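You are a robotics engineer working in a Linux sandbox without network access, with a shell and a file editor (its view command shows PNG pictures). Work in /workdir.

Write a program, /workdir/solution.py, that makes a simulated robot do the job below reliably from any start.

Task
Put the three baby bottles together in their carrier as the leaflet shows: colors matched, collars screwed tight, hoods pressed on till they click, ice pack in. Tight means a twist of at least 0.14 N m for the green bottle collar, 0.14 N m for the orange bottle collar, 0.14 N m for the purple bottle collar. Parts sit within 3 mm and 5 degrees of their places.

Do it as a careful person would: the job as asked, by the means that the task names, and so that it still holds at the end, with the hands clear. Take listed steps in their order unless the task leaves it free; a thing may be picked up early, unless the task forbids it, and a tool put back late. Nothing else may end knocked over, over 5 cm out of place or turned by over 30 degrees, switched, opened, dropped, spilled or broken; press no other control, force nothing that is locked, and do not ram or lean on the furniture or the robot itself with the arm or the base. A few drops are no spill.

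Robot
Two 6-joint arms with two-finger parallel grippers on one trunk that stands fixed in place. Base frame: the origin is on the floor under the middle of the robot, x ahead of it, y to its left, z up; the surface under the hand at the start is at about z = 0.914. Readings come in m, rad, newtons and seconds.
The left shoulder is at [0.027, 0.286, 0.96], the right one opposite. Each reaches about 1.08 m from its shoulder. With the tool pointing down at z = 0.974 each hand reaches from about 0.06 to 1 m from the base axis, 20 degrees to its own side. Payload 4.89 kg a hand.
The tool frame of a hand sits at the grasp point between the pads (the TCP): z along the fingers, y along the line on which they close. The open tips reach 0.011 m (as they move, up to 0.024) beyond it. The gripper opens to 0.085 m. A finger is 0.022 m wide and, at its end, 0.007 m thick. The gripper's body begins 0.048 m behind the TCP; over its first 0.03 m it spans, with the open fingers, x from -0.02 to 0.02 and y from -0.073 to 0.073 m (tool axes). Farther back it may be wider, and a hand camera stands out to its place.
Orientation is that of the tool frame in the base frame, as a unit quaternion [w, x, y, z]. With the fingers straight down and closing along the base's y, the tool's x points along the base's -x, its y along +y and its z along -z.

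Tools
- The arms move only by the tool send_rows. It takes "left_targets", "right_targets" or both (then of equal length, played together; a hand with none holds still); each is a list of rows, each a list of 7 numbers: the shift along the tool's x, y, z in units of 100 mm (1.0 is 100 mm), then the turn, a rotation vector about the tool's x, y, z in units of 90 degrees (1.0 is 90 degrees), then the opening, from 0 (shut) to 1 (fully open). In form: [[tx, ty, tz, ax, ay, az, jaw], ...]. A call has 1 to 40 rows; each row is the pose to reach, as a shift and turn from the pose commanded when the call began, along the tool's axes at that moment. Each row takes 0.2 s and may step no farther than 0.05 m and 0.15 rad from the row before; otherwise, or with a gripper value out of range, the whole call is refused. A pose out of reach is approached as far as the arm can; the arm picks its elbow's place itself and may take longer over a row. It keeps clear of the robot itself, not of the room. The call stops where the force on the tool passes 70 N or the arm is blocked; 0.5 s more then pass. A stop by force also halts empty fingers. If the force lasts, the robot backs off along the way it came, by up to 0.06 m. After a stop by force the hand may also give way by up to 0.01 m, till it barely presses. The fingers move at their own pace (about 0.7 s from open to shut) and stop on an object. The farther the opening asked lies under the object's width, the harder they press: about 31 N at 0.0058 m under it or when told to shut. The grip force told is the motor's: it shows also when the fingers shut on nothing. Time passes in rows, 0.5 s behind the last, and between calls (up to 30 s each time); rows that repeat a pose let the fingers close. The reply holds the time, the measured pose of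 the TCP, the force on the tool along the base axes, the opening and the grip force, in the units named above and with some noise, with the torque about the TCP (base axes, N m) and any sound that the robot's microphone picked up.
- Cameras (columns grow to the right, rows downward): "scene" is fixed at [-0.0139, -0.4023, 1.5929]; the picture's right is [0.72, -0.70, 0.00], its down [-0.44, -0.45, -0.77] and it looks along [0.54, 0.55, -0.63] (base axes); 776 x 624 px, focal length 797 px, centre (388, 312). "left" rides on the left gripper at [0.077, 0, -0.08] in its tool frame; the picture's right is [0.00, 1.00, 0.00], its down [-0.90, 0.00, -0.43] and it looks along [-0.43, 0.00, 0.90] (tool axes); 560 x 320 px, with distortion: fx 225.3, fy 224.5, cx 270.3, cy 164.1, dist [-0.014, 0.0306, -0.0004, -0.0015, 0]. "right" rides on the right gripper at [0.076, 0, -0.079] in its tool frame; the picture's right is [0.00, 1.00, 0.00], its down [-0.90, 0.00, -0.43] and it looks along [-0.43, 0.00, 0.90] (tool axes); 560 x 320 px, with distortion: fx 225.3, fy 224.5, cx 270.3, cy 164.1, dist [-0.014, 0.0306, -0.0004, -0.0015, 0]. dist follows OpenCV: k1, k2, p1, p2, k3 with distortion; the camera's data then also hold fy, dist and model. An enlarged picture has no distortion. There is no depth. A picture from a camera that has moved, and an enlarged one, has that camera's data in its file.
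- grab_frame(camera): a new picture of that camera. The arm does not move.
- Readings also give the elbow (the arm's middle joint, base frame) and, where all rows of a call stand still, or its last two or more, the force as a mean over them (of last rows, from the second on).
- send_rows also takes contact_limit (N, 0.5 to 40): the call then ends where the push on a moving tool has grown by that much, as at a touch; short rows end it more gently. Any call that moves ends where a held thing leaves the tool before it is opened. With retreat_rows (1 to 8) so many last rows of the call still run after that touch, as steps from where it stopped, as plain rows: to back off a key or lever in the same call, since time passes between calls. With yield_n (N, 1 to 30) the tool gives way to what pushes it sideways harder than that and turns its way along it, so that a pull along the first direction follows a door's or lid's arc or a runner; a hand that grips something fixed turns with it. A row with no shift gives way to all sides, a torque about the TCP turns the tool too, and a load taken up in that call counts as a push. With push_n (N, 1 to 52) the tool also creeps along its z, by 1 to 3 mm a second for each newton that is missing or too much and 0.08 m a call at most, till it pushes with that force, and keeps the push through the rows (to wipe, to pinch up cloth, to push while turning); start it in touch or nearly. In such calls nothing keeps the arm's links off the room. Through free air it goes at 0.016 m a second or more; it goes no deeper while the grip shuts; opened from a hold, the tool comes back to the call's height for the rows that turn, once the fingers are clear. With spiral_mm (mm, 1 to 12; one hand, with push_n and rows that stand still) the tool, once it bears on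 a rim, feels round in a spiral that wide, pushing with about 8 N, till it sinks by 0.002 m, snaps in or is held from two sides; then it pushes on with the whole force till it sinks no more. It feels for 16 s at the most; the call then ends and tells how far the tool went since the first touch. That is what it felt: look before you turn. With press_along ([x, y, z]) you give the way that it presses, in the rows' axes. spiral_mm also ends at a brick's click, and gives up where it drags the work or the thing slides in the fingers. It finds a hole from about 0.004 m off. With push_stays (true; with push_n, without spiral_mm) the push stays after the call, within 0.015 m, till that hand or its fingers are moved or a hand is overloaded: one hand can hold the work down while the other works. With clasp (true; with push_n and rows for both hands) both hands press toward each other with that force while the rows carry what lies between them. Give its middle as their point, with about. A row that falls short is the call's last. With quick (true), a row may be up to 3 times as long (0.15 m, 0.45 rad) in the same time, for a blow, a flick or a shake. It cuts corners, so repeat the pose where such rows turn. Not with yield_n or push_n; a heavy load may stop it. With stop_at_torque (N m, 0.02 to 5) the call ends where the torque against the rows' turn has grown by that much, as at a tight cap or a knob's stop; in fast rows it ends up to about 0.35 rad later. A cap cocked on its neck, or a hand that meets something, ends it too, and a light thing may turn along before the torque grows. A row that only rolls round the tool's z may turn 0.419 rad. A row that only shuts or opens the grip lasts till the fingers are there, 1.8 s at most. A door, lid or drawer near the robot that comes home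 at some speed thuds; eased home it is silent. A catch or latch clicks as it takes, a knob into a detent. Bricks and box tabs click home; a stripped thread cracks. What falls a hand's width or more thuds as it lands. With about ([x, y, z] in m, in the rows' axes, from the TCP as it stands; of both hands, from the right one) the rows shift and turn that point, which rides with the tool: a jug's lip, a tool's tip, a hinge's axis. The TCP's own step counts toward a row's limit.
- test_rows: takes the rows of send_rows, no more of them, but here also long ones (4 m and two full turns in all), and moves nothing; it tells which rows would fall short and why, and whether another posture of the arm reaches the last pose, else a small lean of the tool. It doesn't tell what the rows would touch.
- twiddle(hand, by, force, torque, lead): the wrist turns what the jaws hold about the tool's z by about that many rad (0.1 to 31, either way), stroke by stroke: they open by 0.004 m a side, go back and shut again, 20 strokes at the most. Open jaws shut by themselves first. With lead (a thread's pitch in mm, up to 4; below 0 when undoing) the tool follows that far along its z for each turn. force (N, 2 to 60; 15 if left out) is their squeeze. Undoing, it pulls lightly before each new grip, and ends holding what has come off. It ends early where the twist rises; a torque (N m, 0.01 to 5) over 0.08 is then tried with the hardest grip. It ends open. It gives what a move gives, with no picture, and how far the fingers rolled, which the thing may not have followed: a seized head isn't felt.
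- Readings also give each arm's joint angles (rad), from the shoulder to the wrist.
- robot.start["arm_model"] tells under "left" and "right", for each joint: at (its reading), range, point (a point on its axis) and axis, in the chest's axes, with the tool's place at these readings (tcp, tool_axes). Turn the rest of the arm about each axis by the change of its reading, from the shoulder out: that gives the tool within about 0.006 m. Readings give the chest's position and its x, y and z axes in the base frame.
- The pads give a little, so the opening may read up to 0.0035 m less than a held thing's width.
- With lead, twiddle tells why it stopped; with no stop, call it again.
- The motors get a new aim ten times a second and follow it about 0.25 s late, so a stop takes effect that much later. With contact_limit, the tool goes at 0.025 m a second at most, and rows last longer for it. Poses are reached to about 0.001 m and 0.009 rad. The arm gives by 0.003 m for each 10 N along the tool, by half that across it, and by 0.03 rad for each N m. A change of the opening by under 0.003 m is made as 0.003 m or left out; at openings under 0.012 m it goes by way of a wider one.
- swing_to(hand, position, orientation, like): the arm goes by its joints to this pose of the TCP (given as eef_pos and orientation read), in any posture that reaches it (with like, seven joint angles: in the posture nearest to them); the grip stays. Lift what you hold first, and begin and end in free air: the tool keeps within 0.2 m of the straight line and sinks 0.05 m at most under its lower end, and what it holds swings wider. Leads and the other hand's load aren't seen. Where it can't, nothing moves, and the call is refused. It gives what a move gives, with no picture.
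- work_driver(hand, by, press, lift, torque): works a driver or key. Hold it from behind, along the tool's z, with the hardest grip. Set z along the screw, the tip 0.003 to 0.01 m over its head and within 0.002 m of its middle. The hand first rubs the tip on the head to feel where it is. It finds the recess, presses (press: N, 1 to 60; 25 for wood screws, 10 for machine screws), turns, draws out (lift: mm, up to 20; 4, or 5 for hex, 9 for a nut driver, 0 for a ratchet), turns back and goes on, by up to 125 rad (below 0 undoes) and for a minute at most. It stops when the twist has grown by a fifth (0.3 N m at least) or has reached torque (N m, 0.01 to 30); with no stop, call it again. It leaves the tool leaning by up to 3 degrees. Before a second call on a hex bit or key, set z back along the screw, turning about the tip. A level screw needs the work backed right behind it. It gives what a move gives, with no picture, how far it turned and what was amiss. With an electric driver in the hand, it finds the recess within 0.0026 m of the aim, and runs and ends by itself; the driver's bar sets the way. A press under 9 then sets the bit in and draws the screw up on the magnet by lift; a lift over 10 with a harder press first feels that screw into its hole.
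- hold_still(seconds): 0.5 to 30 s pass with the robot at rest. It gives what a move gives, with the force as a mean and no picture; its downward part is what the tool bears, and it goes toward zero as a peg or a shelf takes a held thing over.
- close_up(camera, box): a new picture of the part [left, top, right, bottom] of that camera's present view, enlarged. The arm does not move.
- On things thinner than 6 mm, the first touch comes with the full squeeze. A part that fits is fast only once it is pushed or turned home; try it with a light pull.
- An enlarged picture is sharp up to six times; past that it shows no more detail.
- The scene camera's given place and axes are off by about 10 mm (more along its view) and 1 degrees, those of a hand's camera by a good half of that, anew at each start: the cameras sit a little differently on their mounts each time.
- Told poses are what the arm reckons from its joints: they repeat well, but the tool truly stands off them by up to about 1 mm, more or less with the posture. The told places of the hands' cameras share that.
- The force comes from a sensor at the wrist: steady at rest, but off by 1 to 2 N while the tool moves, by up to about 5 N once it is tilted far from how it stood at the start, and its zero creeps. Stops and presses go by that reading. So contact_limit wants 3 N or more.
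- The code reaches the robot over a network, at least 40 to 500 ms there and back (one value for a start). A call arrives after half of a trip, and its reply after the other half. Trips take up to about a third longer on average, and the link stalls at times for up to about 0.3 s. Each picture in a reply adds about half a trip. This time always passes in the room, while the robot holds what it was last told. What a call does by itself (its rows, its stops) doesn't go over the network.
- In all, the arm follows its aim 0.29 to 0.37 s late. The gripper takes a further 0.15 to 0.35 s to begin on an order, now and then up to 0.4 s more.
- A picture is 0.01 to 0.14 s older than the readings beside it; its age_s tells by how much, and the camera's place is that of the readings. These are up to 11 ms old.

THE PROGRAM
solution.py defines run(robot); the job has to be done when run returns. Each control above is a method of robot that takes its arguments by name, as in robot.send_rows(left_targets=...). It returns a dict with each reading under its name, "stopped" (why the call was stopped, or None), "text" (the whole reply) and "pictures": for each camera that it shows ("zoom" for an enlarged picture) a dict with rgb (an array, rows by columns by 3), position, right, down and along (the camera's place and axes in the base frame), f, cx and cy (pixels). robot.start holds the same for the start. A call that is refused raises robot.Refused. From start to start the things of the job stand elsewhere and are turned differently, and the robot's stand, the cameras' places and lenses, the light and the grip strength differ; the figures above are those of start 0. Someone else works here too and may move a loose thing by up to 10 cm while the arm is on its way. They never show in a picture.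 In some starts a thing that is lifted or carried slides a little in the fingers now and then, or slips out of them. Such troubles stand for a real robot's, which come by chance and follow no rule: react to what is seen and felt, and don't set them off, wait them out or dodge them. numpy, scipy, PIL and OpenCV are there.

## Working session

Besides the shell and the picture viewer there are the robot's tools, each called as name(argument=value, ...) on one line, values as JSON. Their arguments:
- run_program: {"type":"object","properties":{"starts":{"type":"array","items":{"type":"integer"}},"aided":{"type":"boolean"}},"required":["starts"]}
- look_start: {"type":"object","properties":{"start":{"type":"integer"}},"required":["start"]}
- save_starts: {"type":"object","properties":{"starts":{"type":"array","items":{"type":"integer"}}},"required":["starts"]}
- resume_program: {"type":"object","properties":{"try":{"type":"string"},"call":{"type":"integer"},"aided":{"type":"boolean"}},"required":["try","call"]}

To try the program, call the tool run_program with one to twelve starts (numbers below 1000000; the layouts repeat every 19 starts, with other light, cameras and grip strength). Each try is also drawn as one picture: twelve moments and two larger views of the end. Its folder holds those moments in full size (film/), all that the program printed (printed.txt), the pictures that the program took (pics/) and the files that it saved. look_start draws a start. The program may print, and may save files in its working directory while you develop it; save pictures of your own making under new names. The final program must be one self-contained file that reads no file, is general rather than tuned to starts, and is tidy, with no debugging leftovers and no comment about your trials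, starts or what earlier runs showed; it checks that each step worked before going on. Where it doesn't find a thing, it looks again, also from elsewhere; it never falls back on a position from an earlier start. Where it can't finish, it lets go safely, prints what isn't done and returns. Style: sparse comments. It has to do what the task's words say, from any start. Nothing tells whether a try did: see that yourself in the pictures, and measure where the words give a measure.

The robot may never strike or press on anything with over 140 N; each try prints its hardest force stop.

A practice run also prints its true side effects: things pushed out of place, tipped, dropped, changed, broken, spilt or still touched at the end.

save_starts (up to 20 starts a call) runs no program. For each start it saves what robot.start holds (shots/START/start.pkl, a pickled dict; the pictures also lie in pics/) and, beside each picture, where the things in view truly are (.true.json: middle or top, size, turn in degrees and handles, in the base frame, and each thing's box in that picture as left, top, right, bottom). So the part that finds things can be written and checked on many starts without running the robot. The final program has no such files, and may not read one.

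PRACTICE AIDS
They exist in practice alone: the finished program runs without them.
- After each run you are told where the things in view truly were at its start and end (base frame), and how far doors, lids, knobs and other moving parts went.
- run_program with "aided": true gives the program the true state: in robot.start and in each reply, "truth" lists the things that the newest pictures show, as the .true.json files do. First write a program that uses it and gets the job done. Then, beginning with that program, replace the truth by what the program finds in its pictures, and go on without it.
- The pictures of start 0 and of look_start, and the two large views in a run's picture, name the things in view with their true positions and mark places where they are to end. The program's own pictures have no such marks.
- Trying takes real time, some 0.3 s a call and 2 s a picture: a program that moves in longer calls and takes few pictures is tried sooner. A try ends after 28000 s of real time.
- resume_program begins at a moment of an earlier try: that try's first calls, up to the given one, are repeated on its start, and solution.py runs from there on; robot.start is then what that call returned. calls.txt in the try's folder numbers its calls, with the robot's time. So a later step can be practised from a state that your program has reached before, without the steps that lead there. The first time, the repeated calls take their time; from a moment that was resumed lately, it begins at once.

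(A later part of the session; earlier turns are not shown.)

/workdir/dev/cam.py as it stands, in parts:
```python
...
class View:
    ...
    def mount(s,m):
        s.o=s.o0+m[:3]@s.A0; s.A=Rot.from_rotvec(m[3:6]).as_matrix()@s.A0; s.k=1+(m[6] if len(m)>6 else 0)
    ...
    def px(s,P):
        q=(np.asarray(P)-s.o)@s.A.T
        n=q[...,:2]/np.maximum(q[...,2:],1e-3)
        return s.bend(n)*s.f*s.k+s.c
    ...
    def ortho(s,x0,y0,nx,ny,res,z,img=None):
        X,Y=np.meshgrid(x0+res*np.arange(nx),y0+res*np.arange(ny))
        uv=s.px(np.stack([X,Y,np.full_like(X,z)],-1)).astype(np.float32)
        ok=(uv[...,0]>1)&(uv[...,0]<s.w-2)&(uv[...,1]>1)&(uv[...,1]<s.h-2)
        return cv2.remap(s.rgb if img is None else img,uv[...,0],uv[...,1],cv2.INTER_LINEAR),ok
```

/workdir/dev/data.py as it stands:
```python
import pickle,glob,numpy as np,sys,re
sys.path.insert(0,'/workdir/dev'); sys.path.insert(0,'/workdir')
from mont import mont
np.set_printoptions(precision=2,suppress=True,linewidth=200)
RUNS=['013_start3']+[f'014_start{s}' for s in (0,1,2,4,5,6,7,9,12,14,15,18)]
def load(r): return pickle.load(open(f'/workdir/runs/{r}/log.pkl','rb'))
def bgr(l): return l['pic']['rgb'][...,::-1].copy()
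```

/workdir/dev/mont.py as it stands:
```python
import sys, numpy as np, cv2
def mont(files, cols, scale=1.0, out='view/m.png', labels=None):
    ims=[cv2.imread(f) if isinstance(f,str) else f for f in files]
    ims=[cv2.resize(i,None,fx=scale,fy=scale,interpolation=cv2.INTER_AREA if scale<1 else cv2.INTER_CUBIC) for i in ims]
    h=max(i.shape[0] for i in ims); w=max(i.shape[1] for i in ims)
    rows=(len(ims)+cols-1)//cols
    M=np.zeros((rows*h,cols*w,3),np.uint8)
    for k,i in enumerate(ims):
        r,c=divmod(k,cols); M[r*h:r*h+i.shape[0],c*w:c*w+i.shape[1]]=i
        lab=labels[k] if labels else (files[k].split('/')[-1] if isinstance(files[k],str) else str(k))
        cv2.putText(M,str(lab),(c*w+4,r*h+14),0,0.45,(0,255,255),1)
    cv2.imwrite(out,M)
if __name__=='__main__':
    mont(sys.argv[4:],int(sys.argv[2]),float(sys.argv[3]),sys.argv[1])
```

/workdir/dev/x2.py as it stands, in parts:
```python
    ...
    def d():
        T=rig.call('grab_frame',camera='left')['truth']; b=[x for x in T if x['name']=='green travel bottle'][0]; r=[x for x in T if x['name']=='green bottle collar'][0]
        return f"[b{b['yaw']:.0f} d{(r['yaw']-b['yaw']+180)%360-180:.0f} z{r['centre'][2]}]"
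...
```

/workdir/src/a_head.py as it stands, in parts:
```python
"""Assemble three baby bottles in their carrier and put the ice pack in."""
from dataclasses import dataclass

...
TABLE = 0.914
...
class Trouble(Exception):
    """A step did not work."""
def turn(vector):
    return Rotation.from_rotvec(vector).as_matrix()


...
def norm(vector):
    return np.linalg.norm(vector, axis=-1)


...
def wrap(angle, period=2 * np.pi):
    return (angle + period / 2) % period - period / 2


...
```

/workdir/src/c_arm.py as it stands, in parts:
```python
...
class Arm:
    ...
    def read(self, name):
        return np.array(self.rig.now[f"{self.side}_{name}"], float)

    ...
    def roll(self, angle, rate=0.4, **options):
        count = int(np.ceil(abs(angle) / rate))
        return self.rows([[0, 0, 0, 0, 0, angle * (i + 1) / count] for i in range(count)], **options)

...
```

View /workdir/view/m.png

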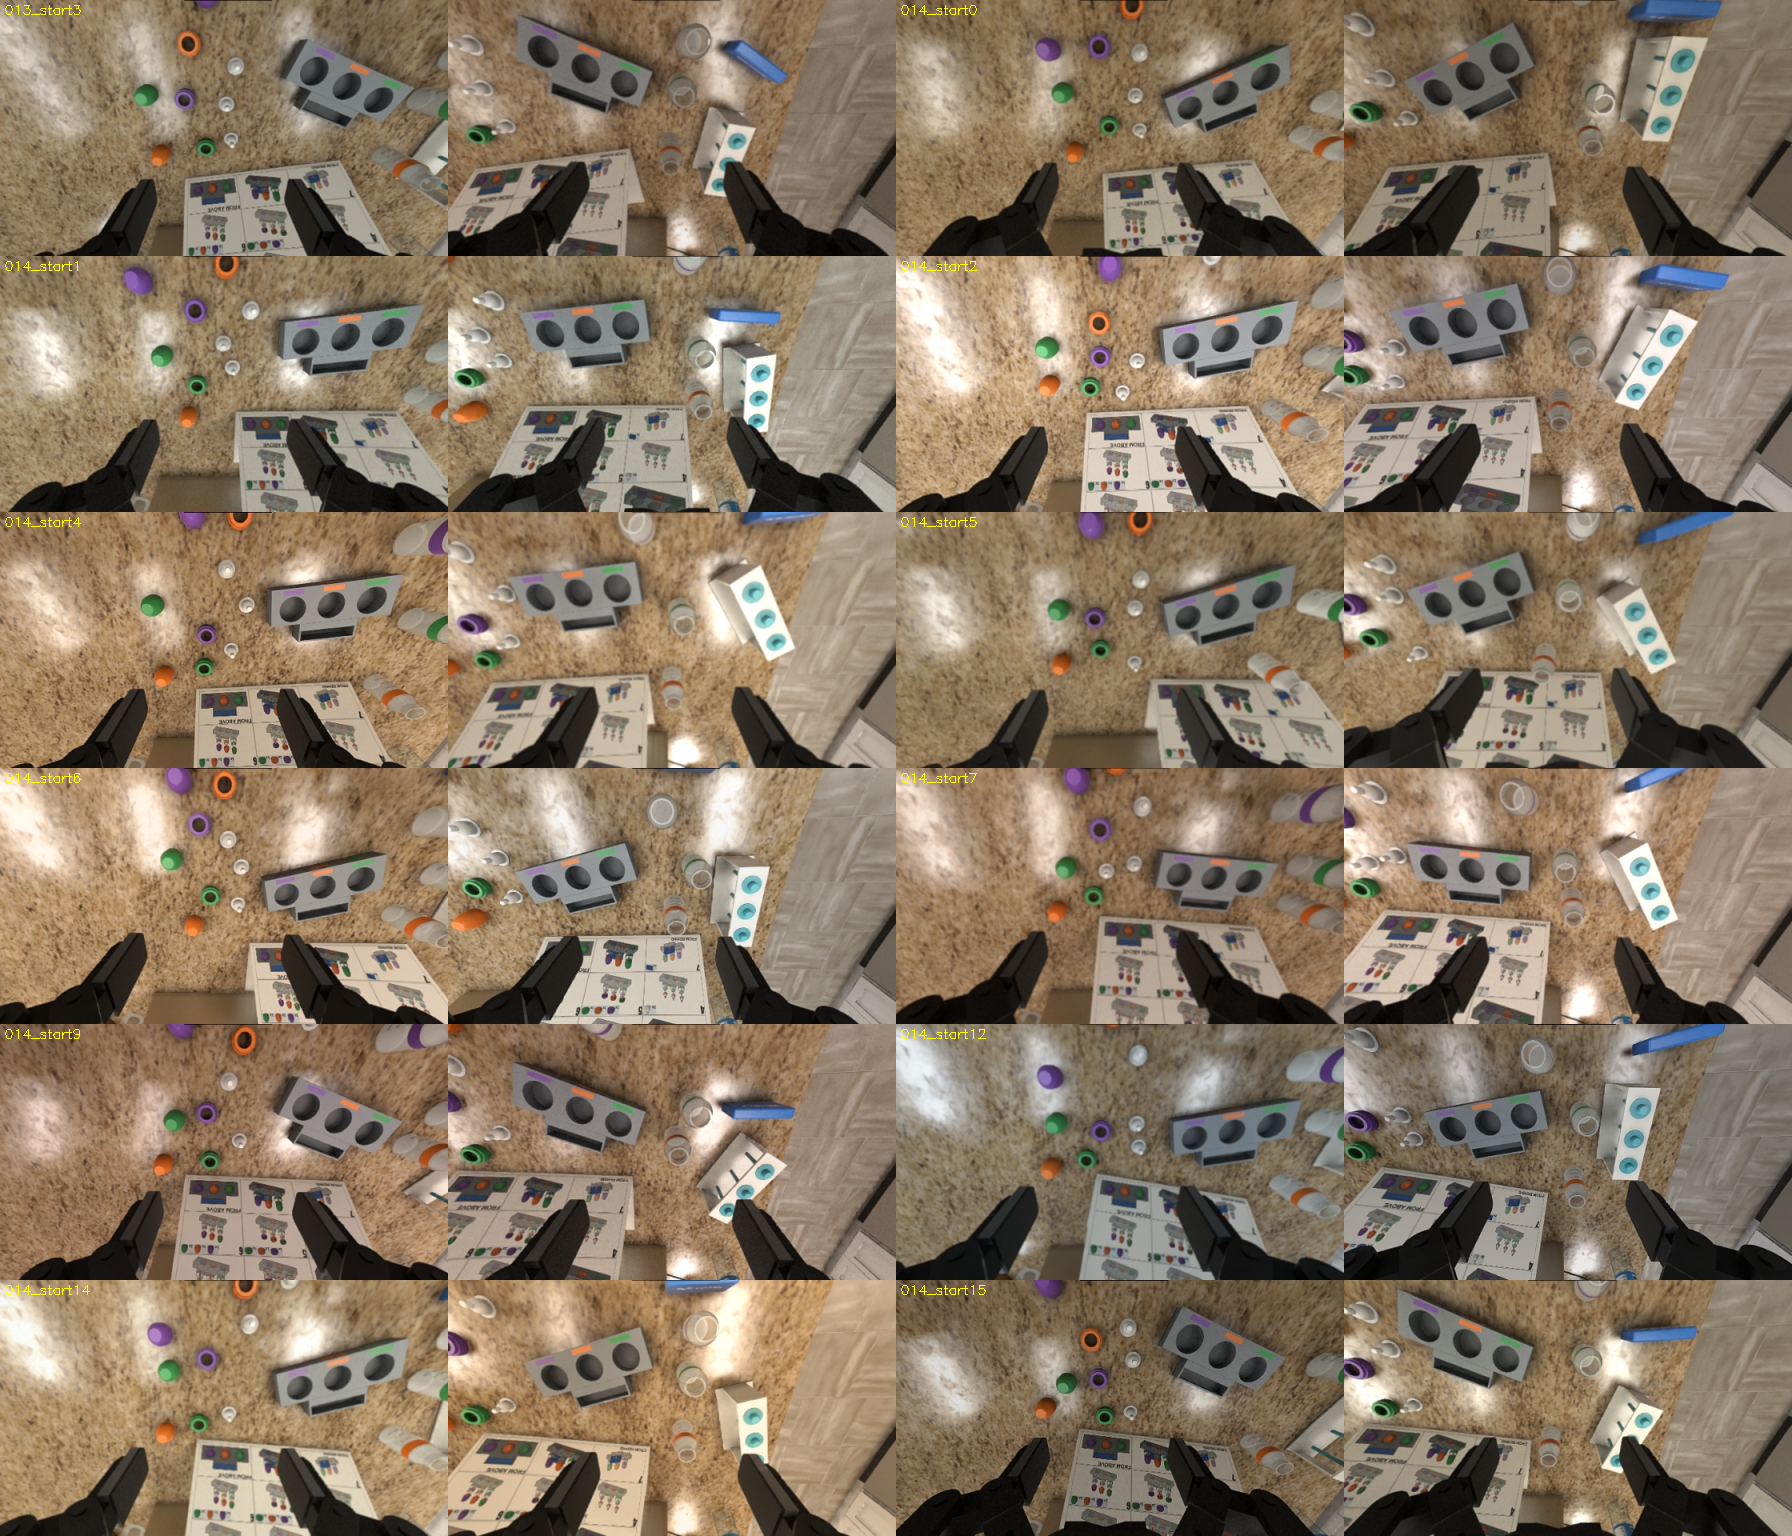

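View /workdir/view/m2.png

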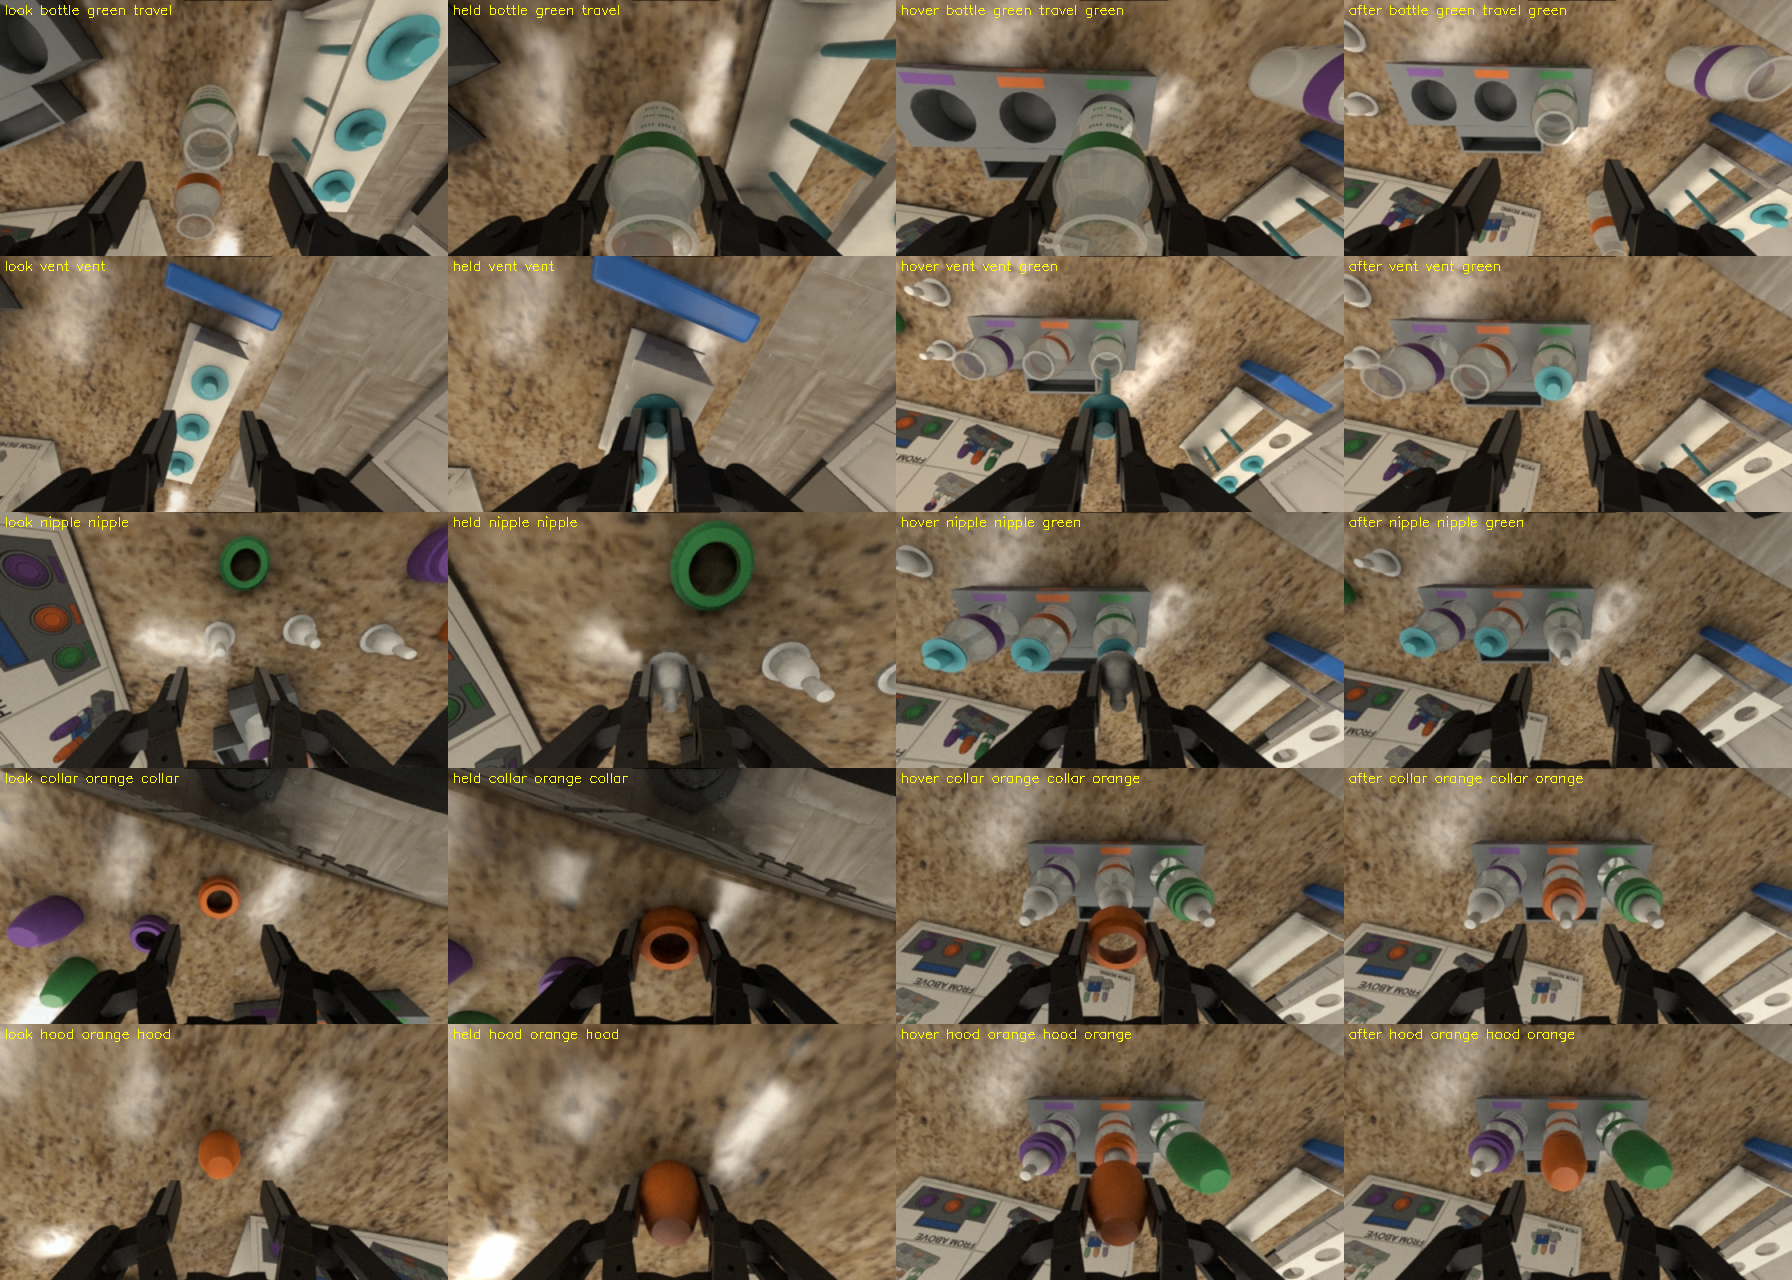

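```bash
cd /workdir; cat > dev/t_col.py <<'E'
from data import *
from cam import *
import collections
S=collections.defaultdict(list)
for r in RUNS:
    L=load(r); wb={}
    for h in ('left','right'):
        v=[]
        for l in L:
            if l['tag']=='survey' and l['cam']==h:
                V=View(l['pic']); o,ok=V.ortho(.34,-.25,36,80,.01,.914); x=np.log(o[ok].astype(float)+8); v.append(x)
        x=np.concatenate(v); wb[h]=np.median(x-x[:,1:2],0)+np.median(x[:,1])
        S['wb'].append(np.r_[wb[h][0]-wb[h][1],wb[h][2]-wb[h][1],wb[h][1]])
    for l in L:
        if l['cam']=='scene' or l['tag'].split()[0] not in('survey','look','hover','held'): continue
        V=View(l['pic']); im=np.log(cv2.GaussianBlur(V.rgb.astype(np.float32),(0,0),.8)+8)-wb[l['cam']]
        def add(n,P):
            u,v=np.round(V.px(P)).astype(int)
            if 3<u<556 and 3<v<(200 if l['tag'][:4]!='held' else 260) and np.linalg.norm(P-V.o)<.45: x=im[v,u]; S[n].append([x[0]-x[1],x[2]-x[1],x[1]])
        for t in l['truth']:
            c=np.array(t['centre']); n=t['name']; d=V.o-c; d[2]=0; d/=np.linalg.norm(d)+1e-6
            if l['tag'][:4]=='held' and np.linalg.norm(c-l['now'][l['cam']+'_eef_pos'])>.04: continue
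            pre='H ' if l['tag'][:4]=='held' else ''
            if 'hood' in n: add(pre+n,c+d*.02); add(pre+n+' top',c+[0,0,.023])
            elif 'collar' in n and c[2]<.93: add(pre+n,c+d*.017+[0,0,.01])
            elif 'travel' in n and np.linalg.norm((V.o-c)[:2])>.07: add(pre+n,c+d*.026+[0,0,.015]); add('body',c+d*.026-[0,0,.012])
            elif 'nipple' in n and c[2]<.94: add(pre+n,c); add(pre+'flange',c+d*.015-[0,0,.018])
            elif 'vent' in n and c[2]<.98 and 'stand' not in n: add(n,c+d*.013+[0,0,.039])
            elif 'ice' in n: add(n,c+[0,0,.03])
            elif 'carrier' in n:
                y=np.radians(t['yaw']); ex=np.array([np.cos(y),np.sin(y),0]); ey=np.array([-ex[1],ex[0],0])
                for k,col in enumerate(('green','orange','purple')): add('label '+col,c+ex*.078*(k-1)-ey*.0515+[0,0,.018])
                add('carrier',c+ex*.039-ey*.05+[0,0,.018])
        for P in np.random.rand(12,3)*[.3,.1,0]+[.35,-.37,.914]: add('granite',P)
for k in sorted(S):
    x=np.array(S[k]); print(f'{k:26s}{len(x):5d}',*[np.percentile(x[:,i],[4,15,50,85,96]) for i in range(3)])
E
cd dev; python t_col.py
```

```text
H bottle nipple              35 [-0.13 -0.12 -0.09 -0.06 -0.04] [0.11 0.12 0.17 0.19 0.21] [-1.15 -1.02 -0.56 -0.17  0.17]
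H flange                     35 [-0.16 -0.14 -0.13  0.01  0.03] [-0.03 -0.01  0.18  0.2   0.2 ] [-0.66 -0.59 -0.29 -0.04  0.03]
H green bottle collar        11 [-0.92 -0.91 -0.84 -0.71 -0.3 ] [-0.34 -0.32 -0.28 -0.24 -0.18] [-1.06 -0.5  -0.35 -0.21 -0.17]
H green bottle hood          11 [-0.86 -0.83 -0.78 -0.75 -0.72] [-0.38 -0.37 -0.35 -0.32 -0.29] [-0.59 -0.54 -0.45 -0.29 -0.26]
H green travel bottle        13 [-0.69 -0.65 -0.45 -0.14 -0.12] [-0.37 -0.35 -0.26  0.11  0.14] [-0.7  -0.61 -0.52  0.04  0.11]
H orange bottle collar       12 [0.24 0.4  0.47 0.55 0.59] [-0.96 -0.75 -0.45 -0.31 -0.15] [-1.38 -1.23 -0.69 -0.49 -0.49]
H orange bottle hood         12 [0.54 0.55 0.55 0.56 0.57] [-0.84 -0.79 -0.77 -0.73 -0.68] [-0.85 -0.74 -0.65 -0.57 -0.47]
H orange travel bottle       13 [-0.08 -0.05  0.37  0.52  0.53] [-0.69 -0.68 -0.27  0.1   0.1 ] [-0.83 -0.8  -0.62 -0.01  0.1 ]
H purple bottle collar       12 [0.09 0.15 0.21 0.25 0.27] [0.4  0.72 0.82 0.87 0.91] [-1.48 -1.17 -0.9  -0.7  -0.68]
H purple travel bottle       13 [-0.13 -0.11  0.2   0.24  0.25] [0.13 0.16 0.6  0.67 0.72] [-1.13 -1.11 -0.93 -0.06  0.05]
body                        718 [-0.26 -0.16 -0.13 -0.05  0.06] [-0.04  0.08  0.15  0.2   0.26] [-0.33 -0.15  0.    0.16  0.31]
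bottle nipple               345 [-0.14 -0.14 -0.12 -0.1  -0.07] [0.11 0.14 0.18 0.2  0.21] [-0.15  0.02  0.3   0.48  0.57]
carrier                     234 [-0.18 -0.17 -0.16 -0.15 -0.14] [0.18 0.19 0.22 0.24 0.24] [-0.41 -0.24 -0.08  0.12  0.18]
flange                      371 [-0.14 -0.13 -0.11 -0.    0.03] [-0.04  0.01  0.15  0.19  0.2 ] [-0.33 -0.2   0.05  0.3   0.38]
granite                     330 [-0.09 -0.07 -0.01  0.03  0.05] [-0.08 -0.04  0.02  0.12  0.17] [-0.19 -0.04  0.15  0.35  0.52]
green bottle collar         109 [-0.93 -0.85 -0.72 -0.52 -0.2 ] [-0.41 -0.35 -0.26 -0.19 -0.09] [-1.05 -0.59 -0.13  0.19  0.28]
green bottle hood           135 [-0.89 -0.85 -0.77 -0.68 -0.5 ] [-0.37 -0.36 -0.34 -0.32 -0.28] [-0.7  -0.56 -0.37 -0.19 -0.11]
green bottle hood top        94 [-0.85 -0.81 -0.66 -0.57 -0.51] [-0.28 -0.26 -0.18 -0.12 -0.11] [0.02 0.15 0.3  0.39 0.44]
green travel bottle         230 [-0.8  -0.72 -0.27 -0.14 -0.11] [-0.37 -0.29  0.    0.14  0.17] [-0.67 -0.51 -0.2   0.1   0.22]
ice pack                     76 [-0.76 -0.73 -0.66 -0.44 -0.15] [0.3  0.55 0.65 0.69 0.71] [-0.23 -0.13 -0.02  0.11  0.29]
label green                 245 [-0.76 -0.67 -0.51 -0.22 -0.16] [-0.25 -0.21 -0.07  0.17  0.21] [-0.27 -0.07  0.13  0.25  0.32]
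label orange                252 [-0.15 -0.05  0.31  0.4   0.46] [-0.42 -0.31 -0.13  0.16  0.21] [-0.39 -0.22 -0.03  0.11  0.17]
label purple                247 [-0.17 -0.13  0.08  0.17  0.21] [0.21 0.27 0.6  0.72 0.79] [-0.58 -0.39 -0.19  0.    0.09]
orange bottle collar        110 [0.14 0.32 0.44 0.52 0.58] [-0.84 -0.63 -0.43 -0.22 -0.05] [-1.13 -0.84 -0.28 -0.02  0.11]
orange bottle hood           73 [0.5  0.51 0.53 0.55 0.56] [-0.8  -0.78 -0.73 -0.66 -0.63] [-0.94 -0.81 -0.63 -0.45 -0.35]
orange bottle hood top       51 [0.26 0.32 0.38 0.47 0.49] [-0.58 -0.5  -0.38 -0.27 -0.25] [-0.27 -0.15  0.04  0.17  0.23]
orange travel bottle        205 [-0.13 -0.1   0.12  0.41  0.53] [-0.56 -0.3   0.03  0.15  0.17] [-0.79 -0.64 -0.25  0.08  0.17]
purple bottle collar        144 [0.02 0.1  0.18 0.25 0.3 ] [0.18 0.56 0.73 0.84 0.89] [-1.19 -0.98 -0.61 -0.26 -0.13]
purple travel bottle        225 [-0.14 -0.12 -0.02  0.22  0.28] [0.11 0.17 0.32 0.69 0.8 ] [-1.15 -0.97 -0.31  0.11  0.31]
vent tube                   138 [-0.82 -0.75 -0.66 -0.42 -0.18] [0.18 0.21 0.23 0.25 0.26] [-0.27 -0.05  0.17  0.36  0.57]
wb                           26 [0.11 0.13 0.16 0.21 0.21] [-0.29 -0.28 -0.24 -0.18 -0.15] [4.71 4.76 4.85 4.93 4.96]
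```

```bash
cd /workdir; cat > src/b1_view.py <<'E'
# Hue angle, its tolerance and the range of saturation over which a colour takes hold.
HUES = {
    "green": (-140, 28, 0.12, 0.40),
    "orange": (-42, 26, 0.38, 0.62),
    "purple": (59, 36, 0.12, 0.40),
    "teal": (176, 24, 0.12, 0.36),
    "blue": (140, 20, 0.20, 0.45),
}
WORKTOP_CHROMA = np.array([0.14, -0.19])
WORK_AREA = np.array([[0.28, -0.42], [0.86, 0.63]])


def ramp(values, low, high):
    return np.clip((values - low) / (high - low), 0, 1)


def sample(image, pixels):
    """Interpolated values of an image at an array of (column, row) pairs."""
    flat = pixels.reshape(-1, 2).astype(np.float32)
    padded = np.resize(flat, (len(flat) // 1024 + 1, 1024, 2))
    values = cv2.remap(image, padded, None, cv2.INTER_LINEAR)
    return values.reshape(-1, *image.shape[2:])[:len(flat)].reshape(pixels.shape[:-1] + image.shape[2:])


def grid(low, high, step, z):
    x, y = np.meshgrid(np.arange(low[0], high[0], step), np.arange(low[1], high[1], step))
    return np.stack([x, y, np.full_like(x, z)], -1)


def fingertip(gap):
    """How far the fingers reach beyond the TCP."""
    return np.sqrt(0.0575 ** 2 - (gap / 2 - 0.0057) ** 2) - 0.033


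def finger_hulls(gap):
    tip, half = fingertip(gap), gap / 2
    pad = [(0.0115, half, tip), (0.0115, half + 0.008, tip), (0.0115, half, tip - 0.038), (0.014, half + 0.016, tip - 0.038)]
    links = pad[2:] + [(0.02, half + 0.012, tip - 0.045), (0.02, half + 0.033, tip - 0.05), (0.02, 0.07, -0.075), (0.02, 0.005, -0.06)]
    return [np.array([(a * x, side * y, z) for x, y, z in hull for a in (1, -1)]) for hull in (pad, links) for side in (1, -1)]


class View:
    """An undistorted picture of a hand camera with its colour maps."""

    def __init__(self, picture, tool_pos, tool_rot, gap):
        self.focal = np.array([picture["f"], picture.get("fy", picture["f"])])
        self.centre = np.array([picture["cx"], picture["cy"]]) - 0.5
        lens = np.array([[self.focal[0], 0, self.centre[0]], [0, self.focal[1], self.centre[1]], [0, 0, 1]])
        self.size = np.array(picture["rgb"].shape[1::-1])
        maps = cv2.initUndistortRectifyMap(lens, np.array(picture.get("dist", [0.0] * 5)), None, lens,
                                           tuple(int(n) for n in self.size), cv2.CV_32FC1)
        self.rgb = cv2.remap(picture["rgb"], *maps, cv2.INTER_CUBIC, borderMode=cv2.BORDER_REPLICATE)
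        self.told_origin = np.array(picture["position"], float)
        left, _, right = np.linalg.svd(np.array([picture["right"], picture["down"], picture["along"]], float))
        self.told_axes = left @ right
        self.fingers = [tool_pos + hull @ tool_rot.T for hull in finger_hulls(gap)]
        self.adjust(np.zeros(6), np.zeros(3))

    def adjust(self, mount, balance):
        self.origin = self.told_origin + mount[:3] @ self.told_axes
        self.axes = turn(mount[3:]) @ self.told_axes
        self.balance = balance
        self.maps = {}
        return self

    def local(self, points):
        return (points - self.origin) @ self.axes.T

    def project(self, points):
        local = self.local(points)
        return local[..., :2] / np.maximum(local[..., 2:], 0.005) * self.focal + self.centre

    def ray(self, pixels):
        flat = (pixels - self.centre) / self.focal
        return np.concatenate([flat, np.ones_like(flat[..., :1])], -1) @ self.axes

    def hit(self, pixels, z):
        ray = self.ray(pixels)
        return self.origin + ray * (z - self.origin[2]) / np.minimum(ray[..., 2:], -1e-3)

    def map(self, name):
        """How much each pixel is of a colour, or "open": not hidden by the fingers."""
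        if name not in self.maps:
            self.maps[name] = self.make_map(name).astype(np.float32)
        return self.maps[name]

    def make_map(self, name):
        if name == "open":
            mask = np.zeros(self.rgb.shape[:2], np.uint8)
            mask[2:-2, 2:-2] = 1
            for hull in self.fingers:
                cv2.fillConvexPoly(mask, cv2.convexHull(self.project(hull).astype(np.int32)), 0)
            return cv2.erode(mask, np.ones((3, 3)))
        if name == "smooth":
            return cv2.GaussianBlur(self.rgb.astype(np.float32), (0, 0), 0.7)
        if name == "log":
            return np.log(self.map("smooth") + 8) - self.balance
        red, green, blue = cv2.split(self.map("log"))
        warm, cold = red - green + WORKTOP_CHROMA[0], blue - green + WORKTOP_CHROMA[1]
        strength = np.hypot(warm, cold)
        if name == "pale":
            return ramp(warm - cold, 0.27, 0.1) * ramp(strength, 0.3, 0.15) * ramp(green, -1.5, -1.2)
        if name == "worktop":
            return (warm - cold > 0.2) * (warm > 0.04) * (warm < 0.32) * (cold < -0.05) * (green > -1.0)
        hue, width, low, high = HUES[name]
        off = np.abs(wrap(np.degrees(np.arctan2(cold, warm)) - hue, 360))
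        return ramp(strength, low, high) * ramp(off, width, 0.6 * width)

    def sees(self, points):
        return (self.local(points)[..., 2] > 0.02) & (sample(self.map("open"), self.project(points)) > 0.99)


def texture_matches(views, middle, z, reach):
    """Pairs of pixels that show the same speck of the worktop in two views."""
    plane = grid(middle[:2] - 0.25, middle[:2] + 0.25, 0.001, z)
    half, size = 16, len(plane)
    images, usable = [], []
    for view in views:
        flat = sample(view.map("smooth").mean(2), view.project(plane))
        images.append(cv2.GaussianBlur(flat, (0, 0), 1.0) - cv2.GaussianBlur(flat, (0, 0), 5))
        usable.append(cv2.erode(view.sees(plane).astype(np.uint8), np.ones((2 * half + 5,) * 2)) > 0)
    span = half + reach
    matches = []
    for i, j in combinations(range(len(views)), 2):
        for row, col in product(range(span, size - span, 26), repeat=2):
            if not (usable[i][row, col] and usable[j][row, col]):
                continue
            patch = images[i][row - half:row + half + 1, col - half:col + half + 1]
            area = images[j][row - span:row + span + 1, col - span:col + span + 1]
            score = cv2.matchTemplate(area, patch, cv2.TM_CCOEFF_NORMED)
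            _, best, _, (a, b) = cv2.minMaxLoc(score)
            if best > 0.7 and 0 < min(a, b) and max(a, b) < 2 * reach:
                shift = [a - reach + peak_offset(*score[b, a - 1:a + 2]), b - reach + peak_offset(*score[b - 1:b + 2, a]), 0]
                point = plane[row, col]
                matches.append((i, j, *views[i].project(point), *views[j].project(point + 0.001 * np.array(shift))))
    return np.array(matches).reshape(-1, 6)


def peak_offset(before, peak, after):
    return (after - before) / np.maximum(2 * (2 * peak - before - after), 1e-9)


def calibrate(views, middle):
    """The camera's true seat on its mount and its colour cast, from views of the worktop."""
    def gaps(unknowns, matches):
        ends = np.zeros((2, len(matches), 3))
        for (number, view), end in product(enumerate(views), (0, 1)):
            rows = matches[:, end] == number
            view.adjust(unknowns[:6], np.zeros(3))
            ends[end, rows] = view.hit(matches[rows, 2 + 2 * end:4 + 2 * end], TABLE + unknowns[6])
        return np.r_[(ends[0] - ends[1])[:, :2].ravel(), 0.5 * unknowns[6]]

    unknowns = np.zeros(7)
    bounds = np.array([0.025] * 3 + [0.06] * 3 + [0.005])
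    for reach, scale in ((22, 0.001), (5, 0.0004)):
        matches = texture_matches(views, middle, TABLE + unknowns[6], reach)
        if len(matches) < 40:
            raise Trouble("too little of the worktop was seen to calibrate the camera")
        unknowns = least_squares(gaps, unknowns, args=(matches,), loss="cauchy", f_scale=scale,
                                 x_scale=0.01, bounds=(-bounds, bounds)).x
        gaps(unknowns, matches)
    plane = grid((0.33, -0.3), (0.7, 0.55), 0.01, TABLE)
    shades = np.concatenate([sample(view.map("log"), view.project(plane[view.sees(plane)])) for view in views])
    return unknowns[:6], np.median(shades - shades[:, 1:2], 0) + np.median(shades[:, 1])


E
sed -i 's/^from dataclasses import dataclass/from dataclasses import dataclass, field\nfrom itertools import combinations, product/' src/a_head.py
cat >> dev/data.py <<'E'
import types,os,time
S=types.ModuleType('S'); sys.modules['S']=S
exec(compile(''.join(open(f).read() for f in sorted(glob.glob('/workdir/src/[ab]*.py'))),'src','exec'),S.__dict__)
def tool(l):
    h=l['cam']; n=l['now']; return np.array(n[h+'_eef_pos']),S.Rotation.from_quat(np.roll(n[h+'_orientation'],-1)).as_matrix(),n[h+'_finger_gap']
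def view(l,cal=None):
    v=S.View(l['pic'],*tool(l))
    return v.adjust(*cal[l['cam']]) if cal else v
def cal(r,L=None):
    f=f'/workdir/dev/cache/{r}.cal'
    if not os.path.exists(f):
        os.makedirs('/workdir/dev/cache',exist_ok=True); L=L or load(r); c={}
        for h,m in (('left',(.52,.3,0)),('right',(.5,-.06,0))):
            c[h]=S.calibrate([view(l) for l in L if l['tag'] in('survey','start') and l['cam']==h][:6],np.array(m))
        pickle.dump(c,open(f,'wb'))
    return pickle.load(open(f,'rb'))
PAL=dict(green=(0,255,0),orange=(0,128,255),purple=(255,0,200),teal=(255,255,0),blue=(255,0,0),pale=(200,200,200))
def classes(v):
    im=sum(v.map(k)[...,None]*np.array(c) for k,c in PAL.items())+v.map('worktop')[...,None]*np.array([20,40,60])
    return np.clip(im*(.4+.6*v.map('open')[...,None])+(1-v.map('open')[...,None])*np.array([0,0,70]),0,255).astype(np.uint8)
E
cd dev; python -c "
from data import *
im=[]
for r in RUNS:
    t=time.time(); c=cal(r); print(r,*[(c[h][0][:3]*1e3,np.degrees(c[h][0][3:])) for h in c],round(time.time()-t,1))
for r,tags in ((RUNS[1],('survey','held bottle','hover vent')),(RUNS[9],('survey','look nipple','hover collar orange')),(RUNS[10],('survey','look bottle orange','hover hood orange')),(RUNS[6],('look collar orange','hover nipple','hover bottle purple'))):
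    L=load(r)
    for t in tags:
        l=[x for x in L if x['tag'].startswith(t)][6 if t=='survey' else 0]; v=view(l,cal(r)); im+=[v.rgb[...,::-1],classes(v)]
mont(im,4,.8,'../view/m.png')
" | sed 's/array//g'
```

```text
013_start3 (([5.76, 4.07, 3.02]), ([ 0.15,  0.36, -0.19])) (([-2.23, -7.29, -2.92]), ([-0.18,  0.37, -0.19])) 2.7
014_start0 (([ 2.29,  3.1 , 10.5 ]), ([ 0.22, -0.97,  0.67])) (([ -4.67,   0.14, -14.89]), ([ 0.19, -0.33,  0.15])) 2.6
014_start1 (([-0.46,  2.72, -7.79]), ([ 0.08,  0.18, -0.15])) (([-3.28,  0.91, -2.39]), ([ 0.57,  0.5 , -0.19])) 2.6
014_start2 (([5.94, 0.9 , 7.59]), ([ 0.17,  0.16, -0.01])) (([ 0.56, -0.85, -3.65]), ([-0.53,  0.22, -0.19])) 2.6
014_start4 (([-0.44, -4.  ,  2.26]), ([ 0.25,  0.07, -0.15])) (([ 3.15, -6.07, -0.18]), ([-0.05,  0.14,  0.03])) 2.7
014_start5 (([ 9.86,  6.58, -2.61]), ([-0.19,  0.42, -0.17])) (([ 0.36, -7.35, -2.44]), ([ 0.45,  0.05, -0.47])) 2.5
014_start6 (([10.27,  0.65,  1.75]), ([-0.28,  0.3 ,  0.02])) (([0.92, 2.53, 3.56]), ([-0.49,  0.09,  0.66])) 2.6
014_start7 (([ 5.81, -2.26, -4.73]), ([0.21, 0.24, 0.31])) (([-0.7 ,  2.79, -1.83]), ([ 0.05, -0.16, -0.16])) 2.7
014_start9 (([ 1.92, -2.25, 10.27]), ([ 0.09, -0.02, -0.04])) (([-7.91, -0.59, -0.6 ]), ([0.43, 0.11, 0.32])) 2.6
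014_start12 (([ 0.71, 10.86,  2.6 ]), ([-0.08,  0.14, -0.19])) (([2.93, 4.39, 7.21]), ([ 0.05, -0.11, -0.11])) 2.6
014_start14 (([-3.81, -0.64,  6.31]), ([-0.46,  0.03,  0.76])) (([ 1.58,  0.85, -1.07]), ([-0.22,  0.  ,  0.35])) 2.5
014_start15 (([ 0.33,  5.03, -9.83]), ([ 0.23, -0.13, -0.29])) (([  2.02,   3.56, -12.16]), ([ 0.29, -0.12,  0.13])) 2.6
014_start18 (([ 1.44,  1.72, -1.  ]), ([-0.02,  0.43, -0.42])) (([ 1.67,  1.45, -9.31]), ([-0.4 , -0.61,  0.18])) 2.6
```

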